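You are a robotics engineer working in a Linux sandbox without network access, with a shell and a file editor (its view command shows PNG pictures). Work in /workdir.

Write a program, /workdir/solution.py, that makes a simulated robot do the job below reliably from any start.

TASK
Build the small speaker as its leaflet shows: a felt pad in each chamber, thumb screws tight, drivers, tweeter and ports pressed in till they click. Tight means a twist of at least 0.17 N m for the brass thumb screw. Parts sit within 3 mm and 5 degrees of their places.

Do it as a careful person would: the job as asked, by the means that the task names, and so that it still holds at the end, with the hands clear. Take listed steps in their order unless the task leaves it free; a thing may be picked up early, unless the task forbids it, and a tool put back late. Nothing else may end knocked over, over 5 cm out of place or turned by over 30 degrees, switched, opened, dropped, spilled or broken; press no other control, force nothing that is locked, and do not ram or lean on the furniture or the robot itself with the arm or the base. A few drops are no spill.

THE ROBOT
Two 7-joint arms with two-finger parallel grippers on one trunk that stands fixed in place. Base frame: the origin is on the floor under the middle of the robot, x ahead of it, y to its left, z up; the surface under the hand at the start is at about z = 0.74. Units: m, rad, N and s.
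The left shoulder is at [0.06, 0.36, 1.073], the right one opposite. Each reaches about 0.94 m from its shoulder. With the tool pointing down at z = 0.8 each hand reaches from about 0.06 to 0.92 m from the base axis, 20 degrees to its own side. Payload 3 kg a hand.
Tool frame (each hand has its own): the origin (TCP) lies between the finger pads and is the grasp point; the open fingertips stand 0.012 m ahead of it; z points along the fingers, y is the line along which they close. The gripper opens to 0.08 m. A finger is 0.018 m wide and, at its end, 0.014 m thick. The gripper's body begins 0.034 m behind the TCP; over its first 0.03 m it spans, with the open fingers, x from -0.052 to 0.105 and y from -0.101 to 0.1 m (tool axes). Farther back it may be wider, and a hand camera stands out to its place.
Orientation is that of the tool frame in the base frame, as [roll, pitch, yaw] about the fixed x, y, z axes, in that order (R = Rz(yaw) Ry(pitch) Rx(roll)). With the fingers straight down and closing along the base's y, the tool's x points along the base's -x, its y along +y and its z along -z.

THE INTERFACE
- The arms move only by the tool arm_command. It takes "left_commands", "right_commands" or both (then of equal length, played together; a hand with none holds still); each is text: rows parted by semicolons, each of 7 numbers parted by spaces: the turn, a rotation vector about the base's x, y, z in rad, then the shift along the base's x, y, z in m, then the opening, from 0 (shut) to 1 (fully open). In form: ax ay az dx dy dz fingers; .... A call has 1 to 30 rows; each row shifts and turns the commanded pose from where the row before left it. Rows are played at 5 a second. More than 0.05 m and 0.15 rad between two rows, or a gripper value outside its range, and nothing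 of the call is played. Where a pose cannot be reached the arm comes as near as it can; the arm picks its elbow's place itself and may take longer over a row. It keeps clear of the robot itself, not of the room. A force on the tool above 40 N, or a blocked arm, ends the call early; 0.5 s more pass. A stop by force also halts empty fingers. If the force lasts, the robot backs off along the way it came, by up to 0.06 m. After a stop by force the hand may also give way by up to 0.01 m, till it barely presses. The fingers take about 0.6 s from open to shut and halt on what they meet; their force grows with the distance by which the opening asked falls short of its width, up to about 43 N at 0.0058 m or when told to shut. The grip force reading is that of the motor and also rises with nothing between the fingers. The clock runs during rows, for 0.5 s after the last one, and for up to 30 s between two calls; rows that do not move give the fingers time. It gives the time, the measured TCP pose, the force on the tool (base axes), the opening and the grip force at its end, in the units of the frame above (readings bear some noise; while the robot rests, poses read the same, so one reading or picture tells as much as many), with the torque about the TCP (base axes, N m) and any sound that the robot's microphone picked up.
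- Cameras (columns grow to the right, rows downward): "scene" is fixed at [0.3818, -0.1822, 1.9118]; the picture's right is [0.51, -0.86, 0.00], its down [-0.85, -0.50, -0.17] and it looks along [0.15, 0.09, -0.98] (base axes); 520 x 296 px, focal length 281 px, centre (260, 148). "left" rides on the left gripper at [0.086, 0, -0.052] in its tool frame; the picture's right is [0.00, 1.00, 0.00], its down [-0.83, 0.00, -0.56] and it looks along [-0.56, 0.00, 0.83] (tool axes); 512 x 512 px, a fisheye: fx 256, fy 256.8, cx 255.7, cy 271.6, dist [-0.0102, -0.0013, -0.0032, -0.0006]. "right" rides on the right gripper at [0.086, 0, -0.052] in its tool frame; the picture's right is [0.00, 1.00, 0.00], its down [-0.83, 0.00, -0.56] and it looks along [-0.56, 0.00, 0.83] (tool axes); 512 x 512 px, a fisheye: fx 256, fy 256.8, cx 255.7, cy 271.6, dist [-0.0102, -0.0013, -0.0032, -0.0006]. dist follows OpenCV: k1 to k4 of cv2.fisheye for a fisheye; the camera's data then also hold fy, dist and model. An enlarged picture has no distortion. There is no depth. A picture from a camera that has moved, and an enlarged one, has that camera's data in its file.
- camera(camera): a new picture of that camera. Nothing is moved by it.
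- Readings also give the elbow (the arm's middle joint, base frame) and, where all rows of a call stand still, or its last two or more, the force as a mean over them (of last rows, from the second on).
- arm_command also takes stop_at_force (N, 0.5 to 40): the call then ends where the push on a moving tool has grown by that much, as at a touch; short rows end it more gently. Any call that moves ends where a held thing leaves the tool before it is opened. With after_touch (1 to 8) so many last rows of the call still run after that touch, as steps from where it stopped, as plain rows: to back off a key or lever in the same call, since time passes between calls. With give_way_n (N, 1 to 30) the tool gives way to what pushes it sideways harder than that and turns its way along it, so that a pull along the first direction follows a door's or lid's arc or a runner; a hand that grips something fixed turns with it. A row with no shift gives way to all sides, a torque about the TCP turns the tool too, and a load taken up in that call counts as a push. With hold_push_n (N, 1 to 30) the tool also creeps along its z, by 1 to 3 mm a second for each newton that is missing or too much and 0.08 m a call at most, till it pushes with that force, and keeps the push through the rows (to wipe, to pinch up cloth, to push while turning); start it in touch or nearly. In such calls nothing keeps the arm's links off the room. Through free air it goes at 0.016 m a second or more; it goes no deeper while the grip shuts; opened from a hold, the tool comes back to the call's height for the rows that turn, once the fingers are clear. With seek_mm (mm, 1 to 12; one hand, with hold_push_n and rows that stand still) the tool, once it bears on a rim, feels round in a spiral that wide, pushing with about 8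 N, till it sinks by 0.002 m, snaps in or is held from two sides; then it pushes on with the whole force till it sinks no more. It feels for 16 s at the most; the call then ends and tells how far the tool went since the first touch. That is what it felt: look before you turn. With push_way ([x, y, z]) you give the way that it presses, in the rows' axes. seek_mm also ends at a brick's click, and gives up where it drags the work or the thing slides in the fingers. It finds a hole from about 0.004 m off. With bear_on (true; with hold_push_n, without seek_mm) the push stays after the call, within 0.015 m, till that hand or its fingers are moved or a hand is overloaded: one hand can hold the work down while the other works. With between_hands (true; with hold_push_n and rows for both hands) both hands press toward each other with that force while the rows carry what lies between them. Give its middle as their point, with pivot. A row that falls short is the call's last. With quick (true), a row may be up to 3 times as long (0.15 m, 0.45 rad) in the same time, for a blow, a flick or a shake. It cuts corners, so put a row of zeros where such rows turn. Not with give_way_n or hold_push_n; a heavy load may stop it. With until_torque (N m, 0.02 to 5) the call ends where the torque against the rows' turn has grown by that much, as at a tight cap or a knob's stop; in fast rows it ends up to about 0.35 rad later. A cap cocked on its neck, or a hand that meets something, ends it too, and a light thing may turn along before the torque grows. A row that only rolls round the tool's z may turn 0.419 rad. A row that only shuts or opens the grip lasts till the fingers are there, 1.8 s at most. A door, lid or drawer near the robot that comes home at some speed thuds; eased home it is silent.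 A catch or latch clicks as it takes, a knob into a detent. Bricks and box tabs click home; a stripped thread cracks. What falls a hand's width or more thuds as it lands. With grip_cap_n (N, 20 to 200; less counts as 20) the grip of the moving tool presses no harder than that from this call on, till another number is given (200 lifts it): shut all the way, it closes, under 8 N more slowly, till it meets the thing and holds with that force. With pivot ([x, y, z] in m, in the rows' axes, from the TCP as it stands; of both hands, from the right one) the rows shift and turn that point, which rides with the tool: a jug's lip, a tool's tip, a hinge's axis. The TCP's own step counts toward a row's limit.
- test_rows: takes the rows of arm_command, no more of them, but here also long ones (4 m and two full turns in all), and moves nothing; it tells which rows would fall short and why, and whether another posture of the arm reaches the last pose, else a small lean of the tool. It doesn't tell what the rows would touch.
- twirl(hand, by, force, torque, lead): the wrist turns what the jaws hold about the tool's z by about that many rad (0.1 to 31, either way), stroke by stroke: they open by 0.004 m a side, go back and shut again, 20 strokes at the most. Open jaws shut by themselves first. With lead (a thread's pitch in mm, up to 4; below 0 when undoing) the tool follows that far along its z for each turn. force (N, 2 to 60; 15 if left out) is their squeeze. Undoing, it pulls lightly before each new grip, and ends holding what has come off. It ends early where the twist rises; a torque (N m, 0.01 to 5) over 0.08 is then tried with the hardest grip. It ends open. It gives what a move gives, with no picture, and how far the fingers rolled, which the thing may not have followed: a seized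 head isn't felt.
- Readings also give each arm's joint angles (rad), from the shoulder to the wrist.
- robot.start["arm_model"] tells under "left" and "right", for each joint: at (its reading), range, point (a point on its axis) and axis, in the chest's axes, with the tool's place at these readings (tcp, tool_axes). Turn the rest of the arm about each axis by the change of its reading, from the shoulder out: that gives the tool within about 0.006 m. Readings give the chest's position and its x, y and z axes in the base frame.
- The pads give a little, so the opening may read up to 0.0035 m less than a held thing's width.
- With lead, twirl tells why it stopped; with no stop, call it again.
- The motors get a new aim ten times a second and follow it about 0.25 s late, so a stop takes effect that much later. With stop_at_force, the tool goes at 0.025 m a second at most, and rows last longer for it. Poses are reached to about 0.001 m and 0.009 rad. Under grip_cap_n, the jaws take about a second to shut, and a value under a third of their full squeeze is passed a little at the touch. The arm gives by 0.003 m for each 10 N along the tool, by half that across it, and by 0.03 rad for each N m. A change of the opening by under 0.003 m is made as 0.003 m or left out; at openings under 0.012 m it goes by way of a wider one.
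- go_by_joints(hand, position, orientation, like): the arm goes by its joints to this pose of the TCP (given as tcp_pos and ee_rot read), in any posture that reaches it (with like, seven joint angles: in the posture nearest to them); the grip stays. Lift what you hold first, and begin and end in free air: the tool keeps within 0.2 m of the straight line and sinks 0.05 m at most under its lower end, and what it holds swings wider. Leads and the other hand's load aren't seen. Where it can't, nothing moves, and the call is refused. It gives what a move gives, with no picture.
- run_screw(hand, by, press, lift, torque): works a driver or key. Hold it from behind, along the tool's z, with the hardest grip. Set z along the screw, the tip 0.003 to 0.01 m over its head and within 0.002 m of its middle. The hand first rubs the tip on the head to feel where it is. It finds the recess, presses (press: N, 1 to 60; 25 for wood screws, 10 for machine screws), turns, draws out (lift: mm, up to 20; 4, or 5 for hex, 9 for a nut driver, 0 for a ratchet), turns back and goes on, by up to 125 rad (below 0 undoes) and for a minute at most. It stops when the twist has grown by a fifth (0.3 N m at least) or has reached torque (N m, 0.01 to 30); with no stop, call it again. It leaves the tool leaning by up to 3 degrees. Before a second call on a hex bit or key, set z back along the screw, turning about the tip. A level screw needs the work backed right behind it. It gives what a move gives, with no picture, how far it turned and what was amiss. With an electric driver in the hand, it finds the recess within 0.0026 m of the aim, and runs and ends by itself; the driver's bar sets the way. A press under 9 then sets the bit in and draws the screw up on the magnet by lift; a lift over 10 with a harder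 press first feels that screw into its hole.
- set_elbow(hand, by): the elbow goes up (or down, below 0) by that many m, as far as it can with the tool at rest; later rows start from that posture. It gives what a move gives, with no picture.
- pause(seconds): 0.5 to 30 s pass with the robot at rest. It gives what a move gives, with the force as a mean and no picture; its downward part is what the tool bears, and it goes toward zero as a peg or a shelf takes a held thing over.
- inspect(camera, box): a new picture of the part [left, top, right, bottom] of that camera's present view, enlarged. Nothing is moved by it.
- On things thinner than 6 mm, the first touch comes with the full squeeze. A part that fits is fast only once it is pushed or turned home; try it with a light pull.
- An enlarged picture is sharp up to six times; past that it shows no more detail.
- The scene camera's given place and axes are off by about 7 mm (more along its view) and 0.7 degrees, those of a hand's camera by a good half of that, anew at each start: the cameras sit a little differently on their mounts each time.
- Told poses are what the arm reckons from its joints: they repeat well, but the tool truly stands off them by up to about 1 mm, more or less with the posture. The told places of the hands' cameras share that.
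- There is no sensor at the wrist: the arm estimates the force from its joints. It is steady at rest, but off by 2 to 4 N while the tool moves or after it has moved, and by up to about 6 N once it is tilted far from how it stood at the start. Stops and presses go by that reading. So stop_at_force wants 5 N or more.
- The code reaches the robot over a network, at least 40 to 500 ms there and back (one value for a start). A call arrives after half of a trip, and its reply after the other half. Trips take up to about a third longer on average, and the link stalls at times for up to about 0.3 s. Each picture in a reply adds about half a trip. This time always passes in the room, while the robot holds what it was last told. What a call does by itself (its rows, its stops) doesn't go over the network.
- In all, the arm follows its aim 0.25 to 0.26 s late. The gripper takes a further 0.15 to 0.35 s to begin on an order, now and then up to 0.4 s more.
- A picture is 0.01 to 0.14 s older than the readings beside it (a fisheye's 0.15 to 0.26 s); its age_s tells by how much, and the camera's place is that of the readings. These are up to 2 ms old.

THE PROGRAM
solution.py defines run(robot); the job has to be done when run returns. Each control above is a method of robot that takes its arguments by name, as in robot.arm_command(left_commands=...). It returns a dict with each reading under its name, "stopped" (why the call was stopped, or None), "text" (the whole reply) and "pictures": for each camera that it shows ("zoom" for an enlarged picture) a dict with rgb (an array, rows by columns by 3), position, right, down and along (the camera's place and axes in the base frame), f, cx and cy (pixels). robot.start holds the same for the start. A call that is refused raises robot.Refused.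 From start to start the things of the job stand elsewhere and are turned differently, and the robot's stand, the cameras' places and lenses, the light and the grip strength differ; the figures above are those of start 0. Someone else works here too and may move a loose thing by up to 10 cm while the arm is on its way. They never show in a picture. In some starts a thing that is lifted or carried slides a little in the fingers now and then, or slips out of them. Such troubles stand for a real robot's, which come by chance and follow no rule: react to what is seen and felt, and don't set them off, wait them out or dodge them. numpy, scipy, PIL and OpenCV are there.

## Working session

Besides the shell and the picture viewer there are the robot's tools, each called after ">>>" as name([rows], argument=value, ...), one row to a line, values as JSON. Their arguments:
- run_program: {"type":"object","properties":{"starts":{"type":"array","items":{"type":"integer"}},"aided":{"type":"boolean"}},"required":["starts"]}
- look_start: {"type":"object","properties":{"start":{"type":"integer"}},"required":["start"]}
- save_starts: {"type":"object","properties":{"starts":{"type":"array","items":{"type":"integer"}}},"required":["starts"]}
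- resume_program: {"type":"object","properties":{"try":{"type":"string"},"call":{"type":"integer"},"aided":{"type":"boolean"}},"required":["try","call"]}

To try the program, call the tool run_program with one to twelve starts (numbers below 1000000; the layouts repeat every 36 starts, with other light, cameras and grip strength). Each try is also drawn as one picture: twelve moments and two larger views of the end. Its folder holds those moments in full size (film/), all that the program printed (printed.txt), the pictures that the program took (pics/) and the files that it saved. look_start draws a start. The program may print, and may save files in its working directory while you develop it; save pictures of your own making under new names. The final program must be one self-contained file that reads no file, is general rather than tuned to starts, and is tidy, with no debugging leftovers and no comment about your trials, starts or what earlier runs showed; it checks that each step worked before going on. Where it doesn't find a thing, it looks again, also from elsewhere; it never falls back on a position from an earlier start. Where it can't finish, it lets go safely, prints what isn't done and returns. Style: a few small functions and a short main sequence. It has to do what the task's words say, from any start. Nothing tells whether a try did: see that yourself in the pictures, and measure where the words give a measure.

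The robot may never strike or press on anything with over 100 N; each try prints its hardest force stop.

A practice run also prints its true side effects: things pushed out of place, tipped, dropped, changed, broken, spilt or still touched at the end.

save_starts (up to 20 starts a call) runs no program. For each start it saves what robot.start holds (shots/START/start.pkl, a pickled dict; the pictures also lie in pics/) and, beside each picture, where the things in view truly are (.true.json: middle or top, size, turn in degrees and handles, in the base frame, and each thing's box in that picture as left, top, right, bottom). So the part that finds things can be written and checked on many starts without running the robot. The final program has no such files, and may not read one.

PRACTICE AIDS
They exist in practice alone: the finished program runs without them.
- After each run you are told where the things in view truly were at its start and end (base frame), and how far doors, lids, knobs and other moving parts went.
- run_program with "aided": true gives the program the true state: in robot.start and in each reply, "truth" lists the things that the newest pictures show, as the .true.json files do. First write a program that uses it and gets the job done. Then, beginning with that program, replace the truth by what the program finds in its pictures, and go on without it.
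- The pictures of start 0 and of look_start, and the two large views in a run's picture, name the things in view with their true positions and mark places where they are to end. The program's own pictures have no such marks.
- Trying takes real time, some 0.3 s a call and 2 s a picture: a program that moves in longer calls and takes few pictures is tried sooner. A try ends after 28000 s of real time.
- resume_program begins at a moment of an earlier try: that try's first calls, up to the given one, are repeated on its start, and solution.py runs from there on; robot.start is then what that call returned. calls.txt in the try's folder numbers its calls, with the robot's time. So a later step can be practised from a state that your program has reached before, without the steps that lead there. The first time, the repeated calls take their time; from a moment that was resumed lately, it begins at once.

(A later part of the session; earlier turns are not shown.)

```bash
cd /workdir; cat src/g_move.py src/i_carry.py
```

```text
# ---------------------------------------------------------------- choosing poses and getting there

def options(bench, arm, poses, shapes, costs, slack=0.0, margin=0.003):
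    """Yields (cost, index, pose) for the poses that the arm can take, cheapest first.

    shapes gives the points that must stay clear for each pose; to that end it may be raised by up to slack."""
    tight, roomy, ranked = bench.relief(margin), bench.relief(margin + 0.01), []
    for i, (T, shape, cost) in enumerate(zip(poses, shapes, costs)):
        lean, stretch = angle(T[:3, 2], -UP), arm.chain.stretch(T)
        if lean < 1.1 and stretch < 0.718 and dist(at(T, -UP * 0.1), bench.other(arm).home[:3, 3]) > 0.42:
            points = at(T, shape)
            rise = max(lift(tight, points) + 0.0015, 0)
            cost += 2 * lean + 20 * max(stretch - 0.635, 0) + 0.5 * abs(T[1, 3] - arm.home[1, 3]) + 30 * rise
            cost += 0.6 * (lift(roomy, points) > rise + 0.002) + 0.15 * T[0, 0]
            ranked += [(cost, i, shifted(T, UP * rise))] if rise <= slack else []
    return (option for option in sorted(ranked, key=lambda option: option[:2]) if reaches(arm, option[2], tight, 0.05))


def elbow_room(arm, q, relief):
    """How far, up to 0.085 m, the middles of the elbow and the forearm keep from everything in this posture."""
    rooms = np.linspace(0, 0.085, 18)
    points = arm.chain.limbs(q)[:, None] + rooms[:, None, None, None] * np.r_[np.eye(3), -np.eye(3)]
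    return rooms[lift(relief, points).max(1) < 0].max(initial=0)


def reaches(arm, T, relief, back):
    """Whether the arm can take this pose, and the one so far back from it."""
    postures = (arm.chain.posture(pose) for pose in (T, backed(T, back)))
    return all(easy and elbow_room(arm, q, relief) > 0.08 for q, easy in postures)


def drift(arm, q, poses, relief):
    """The postures that the arm takes from q on through the poses, as long as they are good or getting better."""
    least, postures = elbow_room(arm, q, relief) - 0.003, []
    for T in poses:
        q, least = arm.chain.track(q, T), min(least + 0.001, 0.073)
        if not arm.chain.sound(q) or elbow_room(arm, q, relief) < least:
            break
        postures.append(q)
    return postures


def cheapest(choices, what):
    """choices pairs each arm with its options. Returns the arm, the index and the pose of the best."""
    firsts = [(cost, arm, i, T) for arm, ranked in choices for cost, i, T in islice(ranked, 1)]
    if not firsts:
        raise Mishap(f'no hand gets to {what}')
    return min(firsts, key=lambda first: first[0])[1:]


def route(bench, arm, goal):
    """Corners of the way to the goal. It avoids tall things; with a load, also the speaker and the table's edge."""
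    ends, tall = (arm.aim[:2, 3], goal[:2, 3]), bench.relief(0.12)
    if bench.cabinet is None or dist(*ends) < 0.05:
        return np.array(ends)
    ring = at(bench.cabinet, [(x, y, 0) for x in (-0.21, -0.1, 0, 0.1, 0.21) for y in (-0.12, 0, 0.12) if y or abs(x) > 0.2])
    small = arm.load is not None and arm.load is not BAFFLE

    def cost(corners):
        way = np.vstack([np.linspace(a, b, int(dist(a, b) / 0.01) + 2) for a, b in zip(corners, corners[1:])])
        inside = (np.abs(at(inv(bench.cabinet), np.insert(way, 2, 0, axis=1))[:, :2]) < (0.19, 0.1)).all(1)
        far = np.abs(np.linalg.norm(way - arm.chain.points[0, :2], axis=1) - 0.53) > 0.23
        return (1 + 20 * (far | (under(tall, way) > 0.92)) + 5 * small * (inside | (way[:, 0] < bench.low[0] + 0.09))).sum()

    return min((np.array([ends[0], *via, ends[1]]) for n in range(3) for via in product(ring[:, :2], repeat=n)), key=cost)


def turn_about(bench, arm, q, start, goal):
    """A way by the joints from the posture q at start to the usual one at or over the goal, all of it clear.

    Returns the pose to go to first and that posture, or None."""
    bare, roomy, shape = bench.relief(0), bench.relief(0.015), arm.shape()
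    least = min(0.068, elbow_room(arm, q, bare))
    for off_wall in (0, 0.06):
        first = q
        for up in np.arange(0, 0.28, 0.03):
            raised, above = (shifted(T, (0, off_wall, up)) for T in (start, goal))
            first, (usual, easy) = arm.chain.track(first, raised), arm.chain.posture(above)
            if elbow_room(arm, first, bare) < least:
                break
            if easy and all(elbow_room(arm, step, bare) >= least and lift(roomy, at(arm.chain.forward(step)[0], shape)) < -0.01
                            for step in np.linspace(first, usual, 16)[1:]):
                return raised, usual
    return None


def glide(bench, arm, poses, then):
    """Follows the poses. If there, or in the poses that are then to come, the arm would drift into a bad posture,
    it is put into its usual one where that helps most."""
    relief = bench.relief(0)
    onward = lambda q, ahead: drift(arm, q, [*ahead, *then], relief)

    def changes(postures):
        """Ways to go by the joints from before pose n to pose m, which is the same one or the last."""
        ways, usual = [], lru_cache(None)(lambda m: arm.chain.posture(poses[m]))
        ends = lru_cache(None)(lambda m: m + len(onward(usual(m)[0], poses[m:])) if usual(m)[1] else 0)
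        for n, q in enumerate((postures or [arm.q])[:len(poses) - 1], 1):
            crowded = dist(poses[n][:3, 3], bench.other(arm).p) < 0.25
            ways += [(-ends(m), m > n, crowded, dist(usual(m)[0], q), n, m, q) for m in {n, len(poses) - 1} if ends(m) > len(postures) + 1]
        return ((n, m, *way) for *_, n, m, q in sorted(ways) if (way := turn_about(bench, arm, q, poses[n - 1], poses[m])))

    while len(postures := onward(arm.q, poses)) < len(poses) + len(then) and (change := next(changes(postures), None)):
        n, m, raised, usual = change
        arm.move(*poses[:n], raised)
        arm.go_by_joints(usual)
        poses = poses[m:]
    rooms = [elbow_room(arm, q, relief) for q in accumulate([*poses, *then], arm.chain.track, initial=arm.q)]
    if min(rooms) < min(0.058, rooms[0]):
        raise Mishap(f'the {arm.side} elbow has no room')
    arm.move(*poses)


def travel(bench, arm, goal, then=(), alone=True):
    """Takes the hand to the goal over all that is in the way; a load is carried low."""
    if alone:
        park(bench, bench.other(arm))
    corners = route(bench, arm, goal)
    lengths = np.r_[0, np.cumsum(np.linalg.norm(np.diff(corners, axis=0), axis=1) + 1e-6)]
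    orientation, turn = arm.chain.turning(arm.q, arm.aim, goal)
    shares = np.linspace(0, 1, int(max(lengths[-1] / 0.028, turn / 0.13)) + 2)
    poses = [frame([*(np.interp(s * lengths[-1], lengths, c) for c in corners.T), 0], orientation(s)) for s in shares]
    relief, shape = np.clip(bench.relief(0.025), TABLE + (0.045 if arm.load else 0.11), 1.02), arm.shape()
    heights = np.array([lift(relief, at(T, shape)) + 0.015 for T in poses])
    heights = np.max([heights, np.r_[heights[1:], 0], np.r_[0, heights[:-1]]], 0)
    heights = np.maximum(heights, arm.aim[2, 3] + (goal[2, 3] - arm.aim[2, 3]) * (shares ** 4 if arm.load else shares))
    heights = np.minimum(np.maximum.accumulate(heights), np.maximum.accumulate(heights[::-1])[::-1])
    off_wall = [max(bench.low[1] + 0.015 - at(T, shape)[:, 1].min(), 0) for T in poses]
    poses = [shifted(T, (0, y, z)) for T, y, z in zip(poses, off_wall, heights)]
    leg = lambda T, to: [frame(p, T[:3, :3]) for p in np.linspace(T[:3, 3], to[:3, 3], int(dist(T, to) / 0.034) + 2)]
    glide(bench, arm, leg(arm.aim, poses[0])[1:-1] + poses + leg(goal, poses[-1])[-2::-1], then)


def park(bench, arm):
    """Takes the hand out of the other's way; by the joints, if the straight way fails."""
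    if dist(arm.p, arm.home[:3, 3]) > 0.02:
        try:
            travel(bench, arm, arm.home, alone=False)
        except Mishap:
            if not (way := turn_about(bench, arm, arm.q, arm.aim, arm.home)):
                raise
            arm.follow([way[0]])
            arm.go_by_joints(way[1])


# ---------------------------------------------------------------- fetching a part

def picks(bench, arm, T, grips, margin):
    """Yields (cost, grip) for the grips that the arm can take on the part at T, if need be a little higher."""
    grips = grips + [g._replace(jaws=g.width + 0.009, cost=g.cost + 1) for g in grips if g.width]
    poses, shapes, costs = [T @ g.G for g in grips], [whole_hand(g.jaws) for g in grips], [g.cost for g in grips]
    for cost, i, pose in options(bench, arm, poses, shapes, costs, 0.005, margin):
        yield cost, grips[i]._replace(G=inv(T) @ pose)


def slants():
    """Orientations of a tool that points more or less down."""
    leans = [0 * X] + [rot(UP * way)[0] * np.radians(lean) for way in compass(12) for lean in (12, 20, 27, 34, 42, 52)]
    return [rot(lean) @ tool(0, yaw)[:3, :3] for lean in leans for yaw in compass(24)]


def rough_grips(kind, T):
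    """Grips on a small part from all sides, good only for moving it. Skew ones and those that barely reach it cost more."""
    grips = []
    for R, (hold, _), short in product(slants(), kind.holds, (0, 0.005, 0.01)):
        G = inv(T) @ backed(frame(at(T, UP * hold) - unit(R[:, 2] * [1, 1, 0]) * short, R), 0.002)
        x, y, z = at(inv(G), kind.points).T
        passed, pinched = y[(np.abs(x) < 0.018) & (z < 0.015)], y[(np.abs(x) < 0.008) & (z < 0.008)]
        if z.min() > -0.031 and len(pinched) and (jaws := round(np.ptp(passed) + 0.009, 3)) <= 0.08:
            cost = 4 * abs(G[2, 1]) + 150 * short + 300 * (np.ptp(passed) - np.ptp(pinched))
            grips.append(Grip(G @ frame(Y * (passed.min() + passed.max()) / 2), 0, jaws, False, cost))
    return grips


def depth(kind, seat):
    """How far below the rim the seated part ends."""
    return kind.length - seat[2, 3]


def placings(bench, arm, kind, held, jaws, seats):
    """Yields (cost, seat, turned seat) for the ways in which the arm can put a part that it holds so."""
    ways = [(seat, seat @ level(0, 0, 0, turn)) for seat in seats for turn in kind.turns]
    poses = [bench.cabinet @ turned_seat @ inv(held) for _, turned_seat in ways]
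    costs = [3 * dist(at(T, X * 0.086)[:2], bench.cabinet[:2, 3]) for T in poses]
    slack = max(0.006, depth(kind, seats[0]) - 0.012)
    for cost, i, _ in options(bench, arm, poses, [whole_hand(round(jaws, 3))] * len(poses), costs, slack):
        yield cost, *ways[i]


def apart(first, second):
    """Whether two hands can have these grips at once."""
    a, b = ([at(grip.G, piece) for width in (grip.width, grip.jaws) for piece in hand(width)[:6]]
            + [at(grip.G, np.vstack(hand(0)[6:]))] for grip in (first, second))
    gap = lambda p, q: cKDTree(np.vstack(p)).query(np.vstack(q), distance_upper_bound=0.02)[0].min()
    return gap(a[-1:], b) > 0.009 and gap(a, b[-1:]) > 0.009 and gap(a, b) > 0.003


def retreat(giving, taking):
    """The poses through which the giving hand draws back from the taking one."""
    return [shifted(backed(giving, back), 0.6 * min(back, 0.05) * taking[:3, 2]) for back in (0.017, 0.034, 0.05, 0.07, 0.09)]


def meeting(bench, giver, first, second):
    """A pose of the part, over a free place, at which the other hand can take it over; or None."""
    taker, relief = bench.other(giver), bench.relief(0.02)
    across = unit(first.G[:3, 2] - second.G[:3, 2])
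    down = unit(np.cross(np.cross(across, first.G[:3, 2] + second.G[:3, 2] - 0.05 * first.G[:3, 0]), across))
    side = Y * np.sign(taker.home[1, 3])
    R = np.c_[side, -UP, np.cross(side, -UP)] @ np.array([across, down, np.cross(across, down)])
    shape = np.vstack([at(backed(grip.G, back), whole_hand(grip.jaws)) for grip in (first, second) for back in (0, 0.09)])
    poses = []
    for (k, spot), yaw, pitch in product(enumerate(bench.free_spots()[::7]), (0, 0.5, -0.5), (0, -0.4)):
        P = frame(spot, rot(UP * yaw) @ rot(Y * pitch) @ R)
        rise = lift(np.maximum(relief, TABLE + 0.04), at(P, shape)) + 0.025
        poses.append((20 * rise + abs(yaw) + abs(pitch) + 4 * abs(spot[1]) + 0.025 * k, shifted(P, UP * rise)))
    for _, P in sorted(poses, key=lambda pose: pose[0]):
        giving, taking = P @ first.G, P @ second.G
        if P[2, 3] < 1.1 and reaches(giver, giving, relief, 0.1) and reaches(taker, taking, relief, 0.1):
            if len(drift(giver, giver.chain.posture(giving)[0], way := retreat(giving, taking), relief)) == len(way):
                return P
    return None


def plan(bench, kind, T, seats):
    """Which arm takes the part with which grip, and the second grip and the meeting if it is handed over; or None."""
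    failures, dice = bench.failures(kind, T), np.random.default_rng(len(bench.in_vain))

    def best(grips, n, margin=0.003):
        grips = [grip._replace(cost=grip.cost + failures * dice.random()) for grip in grips]  # not the same way again
        found = [(cost, arm, grip) for arm in bench.arms for cost, grip in islice(picks(bench, arm, T, grips, margin), n)]
        return sorted(found, key=lambda pick: pick[0])

    def seating(arm, grip):
        return next(placings(bench, arm, kind, inv(grip.G), grip.width + 0.01, seats), [np.inf])[0]

    finals = [grip for grip in kind.grips if grip.final]
    cost, arm, grip = min([(cost + seating(arm, grip), arm, grip) for cost, arm, grip in best(finals, 5)]
                          + [(np.inf, None, None)], key=lambda way: way[0])
    if cost < np.inf:
        return arm, grip, None
    others = best([grip for grip in kind.grips if not grip.final], 6)
    for _, arm, grip in others if kind is not FELT else []:
        seconds = (g for g in sorted(finals, key=lambda g: g.G[2, 2]) if angle(g.G[:3, 2], grip.G[:3, 2]) > 1.2 and apart(grip, g))
        for second in islice(seconds, 3):
            if seating(bench.other(arm), second) < np.inf and (P := meeting(bench, arm, grip, second)) is not None:
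                return arm, grip, (second, P)
    for _, arm, grip in best(kind.grips, 1) or best(rough_grips(kind, T), 1, 0.001):
        return arm, grip._replace(final=False), None
    return None


def drag(bench, kind, T):
    """Draws a part that no hand can grip towards a free place, with the shut fingertips pressed on its top."""
    points, shut, relief = at(T, kind.points), whole_hand(0), bench.relief(0)
    top = points[points[:, 2] > points[:, 2].max() - 0.002].mean(0)
    ways = [0.07 * unit((spot - top) * [1, 1, 0]) for spot in bench.free_spots()[::5]]
    way = min(ways, key=lambda way: round(lift(relief, points + np.linspace(0, way, 8)[1:, None]).max(), 2))
    poses = [backed(frame(top + UP * (np.abs(R[2, :2]) @ (0.009, 0.014)), R), 0.012) for R in slants()]
    shapes = [np.r_[shut, shut + way @ pose[:3, :3]] for pose in poses]
    arm, _, goal = cheapest([(arm, options(bench, arm, poses, shapes, repeat(0))) for arm in bench.arms], f'the {kind.name}')
    arm.jaws = 0
    travel(bench, arm, shifted(goal, UP * 0.02), [goal])
    arm.feel(shifted(goal, -UP * 0.006), force=6)
    arm.play(STILL * 3, **PUSH_DOWN)
    arm.follow([shifted(arm.aim, way)], pace=0.003, **PUSH_DOWN)
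    arm.follow([shifted(arm.aim, UP * 0.04)])


def pick(bench, arm, kind, T, grip):
    """Takes the part at T, after a last look that it is still there."""
    arm.jaws = grip.jaws
    travel(bench, arm, backed(T @ grip.G, 0.05), [T @ grip.G])
    bottom = at(T, kind.points)[:, 2].min()
    seen, merit = kind.fit(bench.masked([arm.zoom(kind, T)], bottom, 0.8 * kind.length), T, FLAT)
    if merit < 0.35 or dist(at(seen, kind.middle), at(T, kind.middle)) > 0.015:
        raise Mishap(f'the {kind.name} is no longer there')
    T = seen if isinstance(kind, Plate) else T  # one view does not place a round part better than three did
    goal = T @ grip.G
    arm.move(backed(goal, 0.025))
    arm.feel(goal)
    if dist(arm.p, goal[:3, 3]) > 0.004:
        raise Mishap(f'the hand met something on its way to the {kind.name}')
    arm.grasp(kind, T, grip)
    arm.feel(shifted(arm.aim, 0.03 * (T[:3, 2] if T[2, 2] > 0.75 else UP)), force=5.5 if T[2, 3] > RIM else 15)
    if arm.stopped:
        arm.feel(goal)
        arm.release()
        raise Mishap(f'the {kind.name} is stuck')


def hand_over(bench, giver, first, second, P):
    """Passes the load, at the pose P, to the other hand, which it returns."""
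    taker, kind = bench.other(giver), giver.load
    travel(bench, giver, P @ inv(giver.held), retreat(P @ inv(giver.held), P @ second.G))
    giver.check_load()
    if angle(P[:3, 2], (giver.T @ giver.held)[:3, 2]) > 0.12:
        first = first._replace(G=inv(giver.held))
        if not apart(first, second) or (P := meeting(bench, giver, first, second)) is None:
            raise Mishap(f'the {kind.name} has turned in the fingers')
        return hand_over(bench, giver, first, second, P)
    P = giver.T @ giver.held
    taker.jaws, goal = second.jaws, P @ second.G
    travel(bench, taker, backed(goal, 0.06), [goal], alone=False)
    taker.move(backed(goal, 0.02))
    taker.feel(goal)
    giver.play(STILL[:1], giver.aim)
    taker.grasp(kind, P, second)
    giver.release(0.01)
    giver.let_go_at = None
    giver.move(*retreat(giver.aim, goal))
    park(bench, giver)
    taker.play(STILL[:1], taker.aim)  # its reading tells whether the part is still there
    return taker


def lay_down(bench, arm):
    """Puts the load down on a free place, tilted as nearly as can be the way it is best picked up."""
    shape, kind, poses, costs = arm.shape(), arm.load, [], []
    for (k, spot), yaw, lean in product(enumerate(bench.free_spots()[:60:6]), compass(8), np.radians(range(-20, 51, 10))):
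        T = tool(spot, yaw, lean)
        poses.append(shifted(T, UP * (TABLE - at(T @ arm.held, kind.points)[:, 2].min())))
        costs.append(0.15 * k + 5 * abs(angle((T @ arm.held)[:3, 2], UP) - kind.tilts[0]))
    costs += np.random.default_rng(int(1e5 * arm.p[2])).random(len(poses))
    _, _, T = cheapest([(arm, options(bench, arm, poses, [shape] * len(poses), costs, 0.03, 0.015))], 'a free place')
    travel(bench, arm, shifted(T, UP * 0.02))
    arm.feel(shifted(T, -UP * 0.003), force=6)
    arm.release(0.01)


def in_a_seat(bench, T, seats):
    gaps = [np.abs(T[:3, 3] - at(bench.cabinet, seat[:3, 3])) for seat in seats]
    return T[2, 2] > 0.98 and any((gap < (0.03, 0.03, 0.007)).all() for gap in gaps)


def fetch(bench, kind, seats):
    """Returns an arm that holds a part of this kind ready for one of the seats. An awkward one is first laid down elsewhere."""
    for _ in range(4):
        T = locate(bench, kind)
        if not (way := plan(bench, kind, T, seats)):
            if T[2, 3] > RIM - 0.03:
                bench.leads[kind].append(T)
                raise Mishap(f'no hand gets to the {kind.name}')
            bench.leads[kind].insert(0, T)
            drag(bench, kind, T)
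            continue
        arm, grip, passing = way
        arm.let_go_at = T
        bench.in_vain.append((kind.name, at(T, kind.middle)))
        if in_a_seat(bench, T, seats) and bench.failures(kind, T) < 2:
            raise Mishap(f'the {kind.name} may need only finishing')
        pick(bench, arm, kind, T, grip)
        bench.in_vain.pop()
        if passing:
            return hand_over(bench, arm, grip, *passing)
        if grip.final:
            return arm
        lay_down(bench, arm)
        bench.leads[kind].insert(0, arm.let_go_at)
        arm.let_go_at = None
    raise Mishap(f'no good grip on the {kind.name} was found')
```

```bash
cd /workdir; cat src/j_steps.py src/z_dev.py src/zz_drag.py
```

```text
# ---------------------------------------------------------------- fitting a part

def line_up(bench, arm, seat, gap):
    """Brings the load this far over the seat and looks at both. Tells whether it can go down from there."""
    kind, planned = arm.load, arm.held
    over = lambda: shifted(bench.cabinet @ seat @ inv(planned), UP * (depth(kind, seat) + gap))
    aside = (UP * 0.07 - unit(over()[:3, 0] * [1, 1, 0]) * 0.08) * (kind is BAFFLE)  # so as to see past it
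    travel(bench, arm, shifted(over(), aside))
    if not sight(bench, arm, bench.closed):
        return False
    if kind is BAFFLE:
        arm.move(over())
    return arm.check_load() and angle(planned[:3, 2], arm.held[:3, 2]) < 0.12


def lower(bench, arm, target, entry):
    """Feels the load down to the target, from the height at which it enters. Tells whether it got there."""
    kind, seated = arm.load, target @ inv(arm.held)
    rise = max(lift(bench.relief(0.003), at(seated, whole_hand(round(arm.loose, 3)))), 0)
    end = shifted(seated, UP * (rise + (0.004 if kind is FELT else -0.003)))  # the jaws must open above the braces to let felt go
    home = lambda: (arm.T @ arm.held)[2, 3] - target[2, 3] - rise < max(0.005, 0.2 * entry)
    arm.move(shifted(seated, UP * max(entry, rise)))
    arm.feel(end)
    if not home() and kind is not FELT:
        arm.play(STILL * 4, **PUSH_DOWN)
        if not home():
            arm.play(STILL, seek_mm=4, **PUSH_DOWN)
        if not home():
            arm.feel(shifted(arm.aim, UP * (end[2, 3] - arm.p[2])))
        if home() and isinstance(kind, Round):  # it may only have given way in the fingers
            arm.check_load(ground=RIM)
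    return home() and angle((arm.T @ arm.held)[:3, 2], UP) < 0.15


def insert(bench, arm, seats):
    """Sets the load into the handiest of the seats and lets go. After two misses it aims a little off."""
    kind, offs = arm.load, cycle((0, 0, 0.002, -0.002))
    for gap in np.linspace(0.019, 0.037, 7):
        _, _, seat = next(placings(bench, arm, kind, arm.held, arm.loose, seats), (0, 0, None))
        if seat is None:
            raise Mishap(f'no hand gets to a seat for the {kind.name}')
        if line_up(bench, arm, seat, gap):
            target = shifted(bench.cabinet @ seat, next(offs) * unit(arm.T[:3, 0] * [1, 1, 0]))
            if lower(bench, arm, target, depth(kind, seat) + 0.004):
                return arm.release()
    raise Mishap(f'the {kind.name} does not go into its seat')


def hover(bench, kind, seat, jaws, point):
    """Brings a hand over the point of the seated part and checks that the part is there.

    Returns the arm and its pose with the fingertips at that point."""
    for _ in range(3):
        poses = [tool(at(bench.cabinet @ seat, point) + UP * 0.012, yaw) for yaw in compass(24)]
        costs = lambda arm: [3 * dist(at(T, X * 0.086)[:2], bench.cabinet[:2, 3]) + dist(T, arm.T) for T in poses]
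        arm, i, _ = cheapest([(arm, options(bench, arm, poses, [whole_hand(jaws)] * 24, costs(arm), 0.004))
                              for arm in bench.arms], f'the seat of the {kind.name}')
        arm.jaws = 0.07
        travel(bench, arm, shifted(poses[i], UP * 0.05))
        if sight(bench, arm, bench.closed or kind is BAFFLE):
            break
    T = bench.cabinet @ seat
    free = FLAT * [0.01 if kind is BRACE else 1, 1, 1, 1, 1, 1]
    seen, merit = kind.fit([arm.zoom(kind, T).without(*bench.parts())], T, free, about=T, ground=RIM)
    if merit < (0.3 if isinstance(kind, Plate) else 0.6) or dist(seen[:3, 3], T[:3, 3]) > (0.004 if kind in (SCREW, BRACE) else 0.007):
        raise Mishap(f'the {kind.name} is not in its seat')
    arm.jaws = jaws
    goal = frame(at(T, point) + UP * 0.012, poses[i][:3, :3])
    arm.move(shifted(goal, UP * 0.02), shifted(goal, UP * 0.02))
    return arm, goal


def press(bench, kind, seat):
    """Presses on the part's rim with the fingertips till it is home; those that click have to."""
    jaws = {DRIVER: 0.05, TWEETER: 0.028}.get(kind, 0.0)
    arm, goal = hover(bench, kind, seat, jaws, X * 0.033 * (kind is BAFFLE))
    arm.feel(shifted(goal, -UP * 0.008), force=6)
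    if not -0.003 < arm.p[2] - goal[2, 3] < 0.008:
        raise Mishap(f'the {kind.name} is not in its seat')
    for force in (12, 22, 30) if isinstance(kind, Round) else (10,):
        arm.play(STILL * 5, hold_push_n=force)
        if 'snap' in arm.text:
            return
    if abs(arm.p[2] - goal[2, 3]) > 0.003:
        raise Mishap(f'the {kind.name} does not go home')


def tighten(bench, kind, seat):
    """Turns the screw in till the twist on it is well over the 0.17 N m that count as tight."""
    arm, goal = hover(bench, kind, seat, 0.034, -UP * 0.01)
    arm.feel(goal)
    for _ in range(5):
        arm.call('twirl', hand=arm.side, by=31, force=60, torque=0.22, lead=0.8)
        if 'torque asked for' in arm.text:
            return
    raise Mishap(f'the {kind.name} does not tighten')


def check_chamber(bench, kind, seat):
    """Looks that a felt pad lies on the chamber's floor."""
    floor = shifted(bench.cabinet @ seat, -UP * kind.length)
    _, view = look_from(bench, np.r_[floor[:2, 3], 0.98])
    found = find(kind, bench.masked([view], FLOOR), floor, 0.035)
    if not any(merit > 0.35 and T[2, 2] > 0.9 and abs(at(inv(floor), at(T, kind.middle))[0]) < 0.035 for merit, T in found):
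        raise Mishap(f'the {kind.name} is not in its chamber')


# ---------------------------------------------------------------- the job

LEAFLET_STEPS = [  # the part, its seats in the cabinet's frame, and what finishes and checks it there
    (BRACE, [level(x, 0, -0.015, PI / 2) for x in (0.0385, -0.0385)], press),
    (FELT, [level(x, 0, -0.071) for x in (0.085, 0, -0.085)], check_chamber),
    (BAFFLE, [frame()], press),
    (SCREW, [level(x, y, 0.019) for x, y in SCREW_SEATS], tighten),
    (DRIVER, [level(x, 0, 0.01) for x in (0.074, -0.074)], press),
    (TWEETER, [level(0, 0, 0.01)], press),
    (PORT, [level(x, 0, 0.008) for x in (0.1275, -0.1275)], press)]


def free_hands(bench):
    """Lays down what is held and takes the hands up."""
    for arm in sorted(bench.arms, key=lambda arm: arm.load is not None):
        try:
            if arm.load:
                lay_down(bench, arm)
        except Mishap:
            if arm.load:
                arm.feel(shifted(arm.aim, UP * (TABLE - arm.p[2])), force=6)
                arm.release()
        if arm.p[2] < 1:
            arm.follow([backed(arm.aim, 0.05)])


def install(bench, kind, seats, finish):
    """Fills the seats with parts of this kind; what goes wrong is tried again."""
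    seats = list(seats)
    for _ in range(len(seats) + 12):
        for arm in bench.arms:
            arm.let_go_at = None
        empty = [seat for seat in seats if not bench.failures(kind, bench.cabinet @ seat)] or seats
        try:
            insert(bench, fetch(bench, kind, empty), empty)
        except Mishap as why:
            print(f'Trying again, as {why}.')
            free_hands(bench)
        for T in [arm.let_go_at for arm in bench.arms if arm.let_go_at is not None][:1]:
            i = int(np.argmin([dist(at(bench.cabinet, seat[:3, 3])[:2], T[:2, 3]) for seat in seats]))
            if dist(at(bench.cabinet, seats[i][:3, 3])[:2], T[:2, 3]) < 0.05 and finished(bench, kind, seats[i], finish):
                bench.fitted.append((kind, seats.pop(i)))
            else:
                bench.leads[kind].insert(0, T)
        if not seats:
            return
    raise Missing(f'a {kind.name} could not be fitted')


def finished(bench, kind, seat, finish):
    try:
        finish(bench, kind, seat)
        bench.closed |= kind is BAFFLE
        return True
    except Mishap as why:
        print(f'Trying again, as {why}.')
        free_hands(bench)
        return False


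def retry(step, *arguments):
    for _ in range(3):
        try:
            return step(*arguments)
        except Mishap as why:
            failure = why
    raise Missing(failure)


def run(robot):
    bench = Bench([Arm(robot, 'left'), Arm(robot, 'right')])
    try:
        retry(learn_bench, bench)
        for kind, seats, finish in LEAFLET_STEPS:
            install(bench, kind, seats, finish)
        print('The speaker is built.')
    except (Missing, Mishap) as why:
        left = [f'{len(seats) - sum(k is kind for k, _ in bench.fitted)} x {kind.name}' for kind, seats, _ in LEAFLET_STEPS]
        print(f'Not finished, as {why}. Still to fit: {", ".join(item for item in left if item[0] != "0")}.')
        free_hands(bench)
    for arm in bench.arms:
        with suppress(Mishap):
            park(bench, arm)


# ======== dev only
import pickle, functools, traceback
np.set_printoptions(precision=4, suppress=True, linewidth=220)
LOG = open('log.txt', 'w')
def log(*a):
    print(*a, file=LOG, flush=True)
SPY = None
TN = {'felt pad': 'felt', 'thumb screw': 'brass thumb screw', 'driver': 'cone driver', 'tweeter': 'dome tweeter', 'port': 'port tube', 'brace': 'window brace', 'baffle': 'small baffle', 'cabinet': 'speaker cabinet'}
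class Spy:
    def __init__(s, robot, n=0):
        s._r = robot; s.start = robot.start; s.Refused = robot.Refused; s.n = n; s.truth = robot.start.get('truth', []); s.all = {}; s.truths = {}
    def __getattr__(s, name):
        if name.startswith('_'): raise AttributeError(name)
        def f(**kw):
            s.n += 1
            opts = {k: v for k, v in kw.items() if not k.endswith('_commands') and k not in ('like', 'orientation', 'position', 'hand')}
            try: r = getattr(s._r, name)(**kw)
            except s.Refused as e:
                log(f'  #{s.n} {name} {opts} REFUSED {e}'); raise
            if name in ('camera', 'inspect'):
                s.truth = r.get('truth', []); s.truths[s.n] = s.truth; pickle.dump(s.truths, open('truths.pkl', 'wb'))
                for t in s.truth: s.all[t['name'], tuple(t['centre'])] = t
                log(f'  #{s.n} {name} {kw["camera"]}'); return r
            extra = [l for l in r['text'].split('\n') if not l.startswith(('left_', 'right_', 'chest', 'time_s', 'left joints', 'right joints', 'stops so far'))]
            hs = [h for h in ('left', 'right') if kw.get('hand') == h or h + '_commands' in kw]
            extra = [l.split('; the commanded')[0].replace('the force on the tool changed by as much as was asked', 'TOUCH') for l in extra]
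            rows = sum(v.count(';') + 1 for k, v in kw.items() if k.endswith('_commands'))
            st = ' '.join(f"{h[0].upper()} p{r[h+'_tcp_pos']} F{r[h+'_ft_force']} w{r[h+'_opening']} q7 {r[h+'_joint angles'][6]}" for h in hs if h + '_tcp_pos' in r)
            log(f"  #{s.n} {name[:5]}{rows or ''} t{r.get('time_s')} {st} {opts or ''} {extra or ''}".replace(', ', ',') + ' || ' + ' '.join(str(r.get(h + '_joint angles')) + ' || rot' + str(r.get(h + '_ee_rot')) + ' g' + str(r.get(h + '_gripper_force')) + ' M' + str(r.get(h + '_wrist_torque')) for h in hs))
            return r
        return f
def show(T):
    return f"{T[:3,3].round(4)} yaw {np.degrees(heading(T[:3,0])):.1f} tilt {np.degrees(angle(T[:3,2],UP)):.0f}"
def vs(kind, T):
    c = at(T, kind.middle); tt = [t for t in SPY.truth if TN.get(kind.name, '?') in t['name'] and 'rack' not in t['name']]
    if not tt: return ''
    t = min(tt, key=lambda t: dist(t['centre'], c))
    return f"[err {np.round((c - t['centre']) * 1000, 1)} true tilt {t['tilt']} yaw {t['yaw']}]"
def wrap_fn(owner, name, after=None, before=None):
    fn = owner[name] if isinstance(owner, dict) else getattr(owner, name)
    @functools.wraps(fn)
    def g(*a, **k):
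        t0 = time.process_time()
        if before: log(f'> {name}', before(*a, **k))
        try: r = fn(*a, **k)
        except (Mishap, Missing) as e:
            if not getattr(e, 'told', 0): log(f'!! {name}: {e}'); e.told = 1
            raise
        if after: log(f'< {name} {time.process_time() - t0:.0f}s', after(r, *a, **k))
        return r
    owner.__setitem__(name, g) if isinstance(owner, dict) else setattr(owner, name, g)
KINDS = {k.name: k for k in (BRACE, FELT, BAFFLE, SCREW, DRIVER, TWEETER, PORT)}
def save_state(b, tag):
    d = dict(b.__dict__); d.pop('arms'); d['views'] = []
    d['leads'] = {k.name: v for k, v in b.leads.items()}; d['fitted'] = [(k.name, s) for k, s in b.fitted]
    pickle.dump(dict(bench=d, cams=[(a.camera.mount, a.camera.wood) for a in b.arms], offset=b.arms[0].camera.offset, start=FIRST, n=SPY.n, truth=list(SPY.all.values())), open(f'state_{tag}.pkl', 'wb'))
def load_state(b, st):
    d = dict(st['bench']); d['leads'] = {KINDS[k]: v for k, v in d['leads'].items()}; d['fitted'] = [(KINDS[k], s) for k, s in d['fitted']]
    b.__dict__.update(d)
    for a, (m, w) in zip(b.arms, st['cams']): a.camera.mount, a.camera.wood = m, w
    b.arms[0].camera.offset = st.get('offset', np.zeros(3))
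G = globals()
lean = lambda T: f"lean {np.degrees(angle(T[:3,2],-UP)):.0f} cam {np.degrees(heading(T[:3,0])):.0f}"
wrap_fn(G, 'calibrate', after=lambda r, b, a, *_: f"{a.side} {a.camera.mount} {show(b.cabinet)} {vs(CABINET, b.cabinet)}")
wrap_fn(G, 'best_found', before=lambda k, f, n=1: f"{k.name} {[(round(float(m), 2), show(T)) for m, T in f[:n + 1]]}")
wrap_fn(G, 'learn_bench', after=lambda r, b: f"low {b.low} blocks {[show(T) for T, _ in b.blocks]}")
wrap_fn(Bench, 'search', after=lambda r, b, k, *a: f"{k.name} " + ' | '.join(f"{m:.2f} {T[:3,3].round(3)} t{np.degrees(angle(T[:3,2],UP)):.0f}" for m, T in r[:6]))
wrap_fn(G, 'locate', after=lambda T, b, k: f"{show(T)} {vs(k, T)}")
wrap_fn(G, 'plan', after=lambda r, b, k, T, s: "NONE" if r is None else f"{r[0].side} final {r[1].final} w {r[1].width} {lean(T @ r[1].G)}" + (f" meet {r[2][1][:3,3].round(3)} giver {lean(r[2][1] @ r[1].G)} taker {lean(r[2][1] @ r[2][0].G)}" if r[2] else ''))
wrap_fn(G, 'fetch', before=lambda b, k, s: (save_state(b, SPY.n), f"===== {k.name} ({len(s)} to go) after call {SPY.n}")[1])
wrap_fn(G, 'sight', after=lambda r, b, a, c: f"{r} {show(b.cabinet)} {vs(BAFFLE if c else CABINET, b.cabinet)}")
wrap_fn(Arm, 'check_load', after=lambda r, a, *_, **k: f"{r} held {a.held[:3,3].round(4)} z {a.held[:3,2].round(3)} {vs(a.load, a.T @ a.held)}")
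wrap_fn(G, 'slide', after=lambda r, v, o, T, a: f"merit {r[1]:.2f} moved {np.round((inv(a) @ r[0] - inv(a) @ T)[:3,3] * 1000, 1)} turned {np.degrees(angle(r[0][:3,2], T[:3,2])):.0f}")
wrap_fn(Arm, 'go_by_joints', before=lambda a, q: f'{a.side} {a.q} -> {q}')
wrap_fn(G, 'glide')
wrap_fn(G, 'align_arms', after=lambda r, b: b.arms[0].camera.offset)
wrap_fn(G, 'lower', after=lambda r, b, a, T, e: f"{r} part {(a.T @ a.held)[:3,3].round(4)} target {T[:3,3].round(4)}")
wrap_fn(Plate, 'in_hand', after=lambda r, k, v, T, a, g: f"merit {r[1]:.2f} moved {np.round((inv(a) @ r[0] - inv(a) @ T)[:3,3] * 1000, 1)} turned {np.degrees(angle(r[0][:3,2], T[:3,2])):.0f}")
wrap_fn(Arm, 'grasp', after=lambda r, a, k, T, g: f"held {a.held[:3,3].round(4)} z {a.held[:3,2].round(3)}")
for n in ('insert', 'hand_over', 'lay_down', 'free_hands', 'survey', 'drag'): wrap_fn(G, n, before=lambda *a: '')
wrap_fn(G, 'finished', before=lambda b, k, s, f: s[:3, 3], after=lambda r, *a: r)
for cls in (Round, Plate):
    def logged(fit):
        def g(self, views, T, free, *a, **k):
            r = fit(self, views, T, free, *a, **k)
            who = traceback.extract_stack(limit=2)[0].name
            if who in ('pick', 'sight', 'hover'): log(f"  fit {who} {self.name} merit {r[1]:.2f} moved {np.round((r[0][:3,3] - T[:3,3]) * 1000, 1)} turned {np.degrees(rotvec(r[0][:3,:3] @ T[:3,:3].T)).round(1)} {vs(self, r[0])}")
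            return r
        return g
    cls.fit = logged(cls.fit)
class Abort(Exception): pass
LIMIT = [7]
def count(fn):
    def g(*a):
        LIMIT[0] -= 1
        if LIMIT[0] < 0: save_state(a[0], SPY.n); raise Abort()
        return fn(*a)
    return g
free_hands = count(free_hands)
def progress(fn):
    def g(*a):
        r = fn(*a)
        if r: LIMIT[0] = 6
        return r
    return g
finished = progress(finished)
real_run = run
def run(robot):
    global SPY, FIRST
    SPY = Spy(robot); FIRST = robot.start
    try: dev_run(SPY)
    except Abort: print('ABORT')
    except Exception:
        log(traceback.format_exc()); print(traceback.format_exc()[-120:])
dev_run = real_run
def dev_run(robot):
    st = pickle.load(open('/workdir/runs/022_start12/state_' + min((f.split('_')[-1] for f in __import__('glob').glob('/workdir/runs/022_start12/state_[0-9]*')), key=lambda s: int(s[:-4])), 'rb'))
    now = robot.start; robot.start = st['start']
    bench = Bench([Arm(robot, 'left'), Arm(robot, 'right')])
    load_state(bench, st)
    for a in bench.arms: a.note(robot.pause(seconds=0.5)); a.jaws = float(a.opening)
    bench.leads[PORT] = [level(0.938, -0.225, 0.78)]
    for _ in range(2):
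        T = locate(bench, PORT); bench.leads[PORT].insert(0, T); plan(bench, PORT, T, LEAFLET_STEPS[-1][1]); drag(bench, PORT, T)
    T = locate(bench, PORT); plan(bench, PORT, T, LEAFLET_STEPS[-1][1])
```

```bash
cd /workdir; cat src/a_geom.py src/e_arm.py
```

```text
"""Builds the small speaker: braces, felt pads, baffle, thumb screws, drivers, tweeter and ports.

The hand cameras find everything. A part that lies the wrong way up is passed from hand to hand.
A part that slips or does not seat is looked for and fetched again.
Units are m, rad and N; a pose is a 4 x 4 matrix in the base frame.
"""
import time
from collections import namedtuple
from contextlib import suppress
from copy import copy
from functools import lru_cache
from itertools import accumulate, cycle, islice, product, repeat

import cv2
import numpy as np
from scipy.optimize import least_squares
from scipy.spatial import cKDTree
from scipy.spatial.transform import Rotation

PI = np.pi
X, Y, UP = np.eye(3)
TABLE, FLOOR, RIM = 0.74, 0.749, 0.84  # heights of the table and of the cabinet's floor and rim


class Mishap(Exception):
    """A step went wrong in a way that another attempt may mend."""


class Missing(Exception):
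    """A step cannot be done."""


# ---------------------------------------------------------------- frames

def rot(v):
    return cv2.Rodrigues(np.asarray(v, float))[0]


def rotvec(R):
    return Rotation.from_matrix(R).as_rotvec()


def unit(v):
    return v / np.maximum(np.linalg.norm(v, axis=-1, keepdims=True), 1e-12)


def dist(a, b):
    return float(np.linalg.norm(np.asarray(a) - b))


def angle(a, b):
    return float(np.arccos(np.clip(np.dot(a, b), -1, 1)))


def swing(a, b):
    """The shortest turn from direction a to direction b."""
    return unit(np.cross(a, b)) * angle(a, b)


def wrap(a, period=2 * PI):
    return (a + period / 2) % period - period / 2


def heading(v):
    return np.arctan2(v[1], v[0])


def compass(n):
    return np.arange(n) * 2 * PI / n


def frame(p=(0, 0, 0), turn=(0, 0, 0)):
    """turn is a rotation vector or a matrix."""
    T = np.eye(4)
    T[:3, :3], T[:3, 3] = turn if np.ndim(turn) == 2 else rot(turn), p
    return T


def level(x, y, z, yaw=0.0):
    return frame((x, y, z), UP * yaw)


def tool(p, yaw, lean=0.0):
    """Fingers down, hand camera towards yaw; a lean above 0 lifts the camera's side."""
    return frame(p, rot(UP * yaw) @ np.diag([1.0, -1.0, -1.0]) @ rot(Y * lean))


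def along(p, axis):
    """A frame at p whose z is the given axis."""
    z = unit(np.asarray(axis, float))
    y = unit(np.cross(z, UP if abs(z[2]) < 0.9 else X))
    return frame(p, np.c_[np.cross(y, z), y, z])


def at(T, points):
    return np.asarray(points) @ T[:3, :3].T + T[:3, 3]


def inv(T):
    return frame(-T[:3, 3] @ T[:3, :3], T[:3, :3].T)


def shifted(T, d):
    return frame(T[:3, 3] + d, T[:3, :3])


def backed(T, d):
    return shifted(T, -d * T[:3, 2])


def nudged(T, x, about):
    """T shifted by x[:3] and turned by x[3:], both in the frame about."""
    return about @ frame(x[:3], x[3:6]) @ inv(about) @ T


def grid(T, half, step):
    """Points of the xy plane of T; columns follow x and rows follow y."""
    x, y = np.meshgrid(*(np.arange(-round(h / step), round(h / step) + 1) * step for h in np.broadcast_to(half, 2)))
    return at(T, np.dstack([x, y, 0 * x]))


def block(low, high, step=0.008):
    """Points on the faces of a box."""
    axes = [np.linspace(a, b, int((b - a) / step) + 2) for a, b in zip(low, high)]
    points = np.stack(np.meshgrid(*axes), -1).reshape(-1, 3)
    return points[((points == low) | (points == high)).any(1)]


def tiles(T, low, high):
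    """A box as a list of small boxes, each given by its corners."""
    cuts = [np.linspace(a, b, int((b - a) / 0.115) + 2) for a, b in zip(low[:2], high[:2])]
    return [at(T, list(product(x, y, (low[2], high[2])))) for x, y in product(*(zip(c, c[1:]) for c in cuts))]


def circle(z, radius, n=24):
    return np.c_[radius * np.cos(compass(n)), radius * np.sin(compass(n)), np.full(n, z)]


# ---------------------------------------------------------------- the arms

STILL = [np.zeros(6)] * 2
PUSH_DOWN = dict(hold_push_n=8, push_way=[0, 0, -1])


@lru_cache(None)
def hand(jaws):
    """Points on a hand with its jaws this far open, one cloud for each convex piece, fingers first."""
    finger = (((-0.009, 0, -0.006), (0.009, 0.014, 0.012)), ((-0.011, 0.005, -0.02), (0.011, 0.02, -0.006)),
              ((-0.012, 0.012, -0.034), (0.012, 0.026, -0.02)))
    return [(block(low, high, 0.005) + Y * jaws / 2) * [1, side, 1] for low, high in finger for side in (1, -1)] + [
        block((-0.022, -0.102, -0.05), (0.022, 0.102, -0.034)), block((-0.034, -0.102, -0.1), (0.034, 0.102, -0.05), 0.012),
        block((-0.054, -0.018, -0.1), (-0.03, 0.018, -0.046)), block((0.02, -0.018, -0.1), (0.075, 0.018, -0.06)),
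        block((0.073, -0.018, -0.09), (0.11, 0.018, -0.038)),
        np.vstack([circle(z, 0.085, 48) for z in np.linspace(-0.1, -0.3, 9)])]


@lru_cache(None)
def whole_hand(jaws):
    return np.vstack(hand(jaws))


class Chain:
    """The joints of one arm."""
    REST = np.array([0, 0.2, 0, 1.9, 0, 1.0, -0.8])
    PULL = np.array([0.05, 0.05, 0.4, 0.05, 0.15, 0.05, 0.01])

    def __init__(self, start, side):
        model = start['arm_model'][side]
        chest = frame(start['chest position'], np.array(start['chest axes']).T)
        self.zero = np.array(model['at'])
        self.points, self.axes = at(chest, model['point']), unit(np.array(model['axis']) @ chest[:3, :3].T)
        self.tcp = chest @ frame(model['tcp'], np.array(model['tool_axes']).T)
        self.low, self.high = (np.array(model['range']) + [0.12, -0.12]).T
        self.low[3], self.low[6], self.high[6] = 0.65, self.low[6] + 0.28, self.high[6] - 0.28

    def forward(self, q):
        T, points, axes = np.eye(4), [], []
        for point, axis, turn in zip(self.points, self.axes, q - self.zero):
            points.append(at(T, point))
            axes.append(T[:3, :3] @ axis)
            R = rot(axis * turn)
            T = T @ frame(point - R @ point, R)
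        return T @ self.tcp, np.array(points), np.array(axes)

    def stretch(self, goal):
        """The distance from the shoulder to the wrist."""
        x, y, z = at(inv(goal), self.points[0])
        return np.hypot(np.hypot(x, y) - 0.088, z + 0.207)

    def step(self, q, goal, tidy=False):
        """One step of the joints towards the goal, and by how much they missed it.

        It is the least step, as the arm takes it; a tidy one also draws the elbow up and inward."""
        T, points, axes = self.forward(q)
        miss = np.r_[goal[:3, 3] - T[:3, 3], 0.3 * rotvec(goal[:3, :3] @ T[:3, :3].T)]
        J = np.r_[np.cross(axes, T[:3, 3] - points).T, 0.3 * axes.T]
        back = J.T @ np.linalg.inv(J @ J.T + 1e-4 * np.eye(6))
        outward = points[3, 1] - np.clip(points[3, 1], -0.3, 0.3)
        wish = self.PULL * (self.REST - q) - 12 * outward * np.cross(axes, points[3] - points)[:, 1] * (np.arange(7) < 3)
        dq = back @ miss + tidy * (np.eye(7) - back @ J) @ wish
        return q + dq / max(1, np.abs(dq).max() / 0.4), np.linalg.norm(miss)

    def track(self, q, goal):
        """The posture into which the arm drifts on a straight way to a near goal."""
        for _ in range(4):
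            q, _ = self.step(q, goal)
        return q

    def posture(self, goal):
        """The usual posture for a tool pose, and whether that is within easy reach."""
        q = self.REST.copy()
        q[0] = heading(goal[:3, 3] - self.points[0]) * self.axes[0, 2]
        T, _, axes = self.forward(q)
        q[6] += rotvec(goal[:3, :3] @ T[:3, :3].T @ rot(swing(goal[:3, 2], T[:3, 2]))) @ axes[6]
        for k in range(30):
            q, miss = self.step(q, goal, tidy=k < 24)
            q[6] = self.REST[6] + wrap(q[6] - self.REST[6])
            q[:6] = np.clip(q, self.low, self.high)[:6]
        return q, miss < 5e-4 and self.low[6] < q[6] < self.high[6]

    def limbs(self, q):
        """Middles of balls of 0.06 m radius that make up the elbow and the forearm."""
        _, points, axes = self.forward(q)
        elbow, wrist = points[3], points[5]
        return np.array([elbow + 0.06 * axes[3], elbow - 0.06 * axes[3], wrist, wrist + 0.07 * axes[5],
                         (elbow + 2 * wrist) / 3 + 0.06 * axes[5]])

    def sound(self, q):
        """Whether no joint is at its end, and the upper arm is not twisted over."""
        return abs(q[2]) < 1.2 and (self.low - 0.1 < q).all() and (q < self.high + 0.1).all()

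    def turning(self, q, start, goal):
        """The tool's orientation at each share of the way, rolling the way that the wrist can."""
        way = [self.forward(step)[0][:3, :3] for step in np.linspace(q, self.posture(goal)[0], 12)]
        rolled = sum(rotvec(a.T @ b)[2] for a, b in zip(way, way[1:]))
        lean = swing(start[:3, 2], goal[:3, 2])
        roll = rolled + wrap(rotvec((rot(lean) @ start[:3, :3]).T @ goal[:3, :3])[2] - rolled)
        return lambda share: rot(share * lean) @ start[:3, :3] @ rot(UP * share * roll), abs(roll) + np.linalg.norm(lean)


class Arm:
    """One arm. load is the kind of part that it holds, and held that part's pose in the tool's frame."""

    def __init__(self, robot, side):
        self.robot, self.side, self.chain, self.camera = robot, side, Chain(robot.start, side), Camera()
        self.home = tool((0.32, 0.4 if side == 'left' else -0.4, 1.3), PI)
        self.jaws, self.width, self.loose = 0.08, 0, 0.08  # openings: as asked, on the load, and to let it go
        self.load, self.held, self.let_go_at = None, None, None
        self.note(robot.start)
        self.lens = View(robot.start['pictures'][side], self.camera)
        self.perch = inv(self.T) @ self.lens.told

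    def note(self, reply, aim=None):
        """Takes in a reply. aim is the pose that was asked for; it counts if the tool got there."""
        p, euler, self.q, self.opening = (np.array(reply[f'{self.side}_{name}'])
                                          for name in ('tcp_pos', 'ee_rot', 'joint angles', 'opening'))
        self.p = p = p + self.camera.offset
        self.T = frame(p, Rotation.from_euler('xyz', euler).as_matrix())
        self.stopped, self.text = reply['stopped'], reply['text']
        self.off = np.inf if aim is None or self.stopped else max(dist(aim[:3, 3], p), 0.07 * dist(aim[:3, :3], self.T[:3, :3]))
        self.aim = aim if self.off < 0.003 else self.T

    def call(self, control, aim=None, **arguments):
        try:
            self.note(getattr(self.robot, control)(**arguments), aim)
            if self.load and self.jaws + 0.002 < self.opening < self.width - 0.008:  # the jaws may still be shutting
                self.note(self.robot.pause(seconds=1))
        except self.robot.Refused as why:
            raise Mishap(f'the {self.side} arm refused: {why}')
        if self.load and self.opening < self.jaws + 0.002:
            raise Mishap(f'the {self.drop().name} slipped out')
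        if self.load and self.opening < self.width - 0.008:
            self.width = float(self.opening)
            raise Mishap(f'the {self.load.name} has shifted in the fingers')

    def drop(self):
        """Notes that the load is no longer held, and where it was."""
        kind, self.load, self.let_go_at = self.load, None, self.T @ self.held
        return kind

    def play(self, steps, aim=None, **options):
        rows = ';'.join(' '.join(f'{v:.6f}' for v in (*step, self.jaws / 0.08)) for step in steps)
        self.call('arm_command', aim, **{self.side + '_commands': rows}, **options)

    def follow(self, poses, pace=0.035, **options):
        """Moves the tool straight from pose to pose."""
        rows = []
        for a, b in zip([self.aim] + poses, poses):
            step = np.r_[rotvec(b[:3, :3] @ a[:3, :3].T), b[:3, 3] - a[:3, 3]]
            n = int(max(np.linalg.norm(step[3:]) / pace, np.linalg.norm(step[:3]) / 0.14)) + 1
            rows += [(step / n, frame(a[:3, 3] + step[3:] * k / n, rot(step[:3] * k / n) @ a[:3, :3])) for k in range(1, n + 1)]
        for k in range(0, len(rows), 29):
            steps, aims = zip(*rows[k:k + 29])
            self.play([*steps, np.zeros(6)], aims[-1], **options)
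            if self.off > 0.02:
                break

    def move(self, *poses):
        """A move through free air, which has to arrive."""
        self.follow(list(poses))
        if 0.003 <= self.off < 0.02:
            self.follow([poses[-1]])
        if self.off > 0.006:
            raise Mishap(f'the {self.side} arm fell short')

    def feel(self, goal, force=8):
        """A slow move that ends at a touch."""
        self.follow([goal], pace=0.003, stop_at_force=force)

    def set_jaws(self, width):
        self.jaws = width
        self.play(STILL, self.aim)

    def grasp(self, kind, T, grip):
        """Shuts the jaws on the part at T, on felt only part of the way. A grip of width 0 takes any width."""
        self.set_jaws(0.6 * (grip.width or grip.jaws - 0.009) if kind is FELT else 0)
        least = max(self.jaws + 0.002, (grip.width - 0.005) * (kind is not FELT))
        if not least < self.opening < (grip.width or 0.07) + 0.003:
            self.set_jaws(grip.jaws)
            raise Mishap(f'the grip on the {kind.name} failed')
        self.load, self.held, self.width = kind, inv(self.T) @ T, float(self.opening)
        self.loose = min((grip.width or grip.jaws) + 0.01, 0.08)

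    def release(self, more=0.0):
        self.drop()
        self.set_jaws(min(self.loose + more, 0.08))
        if self.opening < self.jaws - 0.004:  # the fingers would stay wedged in what stopped them
            self.set_jaws(float(self.opening) - 0.004)

    def go_by_joints(self, posture):
        """Turns the joints straight to the posture, in steps so small that the way is known."""
        for q in np.linspace(self.q, posture, int(np.abs(posture - self.q).max() / 0.6) + 2)[1:]:
            T = self.chain.forward(q)[0]
            self.call('go_by_joints', hand=self.side, like=q.tolist(), position=T[:3, 3].tolist(),
                      orientation=Rotation.from_matrix(T[:3, :3]).as_euler('xyz').tolist())
            if self.stopped:
                raise Mishap(f'the {self.side} arm was stopped')

    def shape(self):
        """Points on the hand and its load, in the tool's frame."""
        jaws = self.width if self.load else max(self.jaws, float(self.opening))
        return np.vstack([whole_hand(round(jaws, 3))] + ([at(self.held, self.load.points)] if self.load else []))

    def picture(self, control, name, **arguments):
        """A new view, with the hand blotted out."""
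        time.sleep(0.3)
        view = View(getattr(self.robot, control)(camera=self.side, **arguments)['pictures'][name], self.camera)
        if name == self.side:
            view.clear[415:] = 0
        return view.without(*(at(self.T, piece) for piece in hand(round(float(self.opening), 3))[:6]))

    def look(self):
        """A new view, with the load blotted out too."""
        return self.picture('camera', self.side).without(*(self.load.bodies(self.T @ self.held) if self.load else []))

    def zoom(self, kind, T):
        """A view of the part at T, enlarged if it is a small one."""
        if isinstance(kind, Plate):
            return self.picture('camera', self.side)
        self.lens.told = shifted(self.T, -self.camera.offset) @ self.perch
        self.lens.settle()
        uv = self.lens.project(at(T, kind.middle) + (kind.size * 1.3 + 0.01) * np.r_[np.eye(3), -np.eye(3)])
        middle, half = uv.mean(0), max(np.ptp(uv, axis=0).max() / 2, 42)
        return self.picture('inspect', 'zoom', box=np.clip(np.r_[middle - half, middle + half], 0, 512).astype(int).tolist())

    def check_load(self, ground=0):
        """Sees how the part now sits in the fingers, and tells whether it was made out. The ground hides what is below it."""
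        kind, T = self.load, self.T @ self.held
        if kind is FELT:  # squashed out of shape, and with room to spare in its chamber
            return True
        T, merit = kind.in_hand(self.zoom(kind, T), T, self.T, ground)
        if merit > 0.55:
            self.held = inv(self.T) @ T
        return merit > 0.55
```

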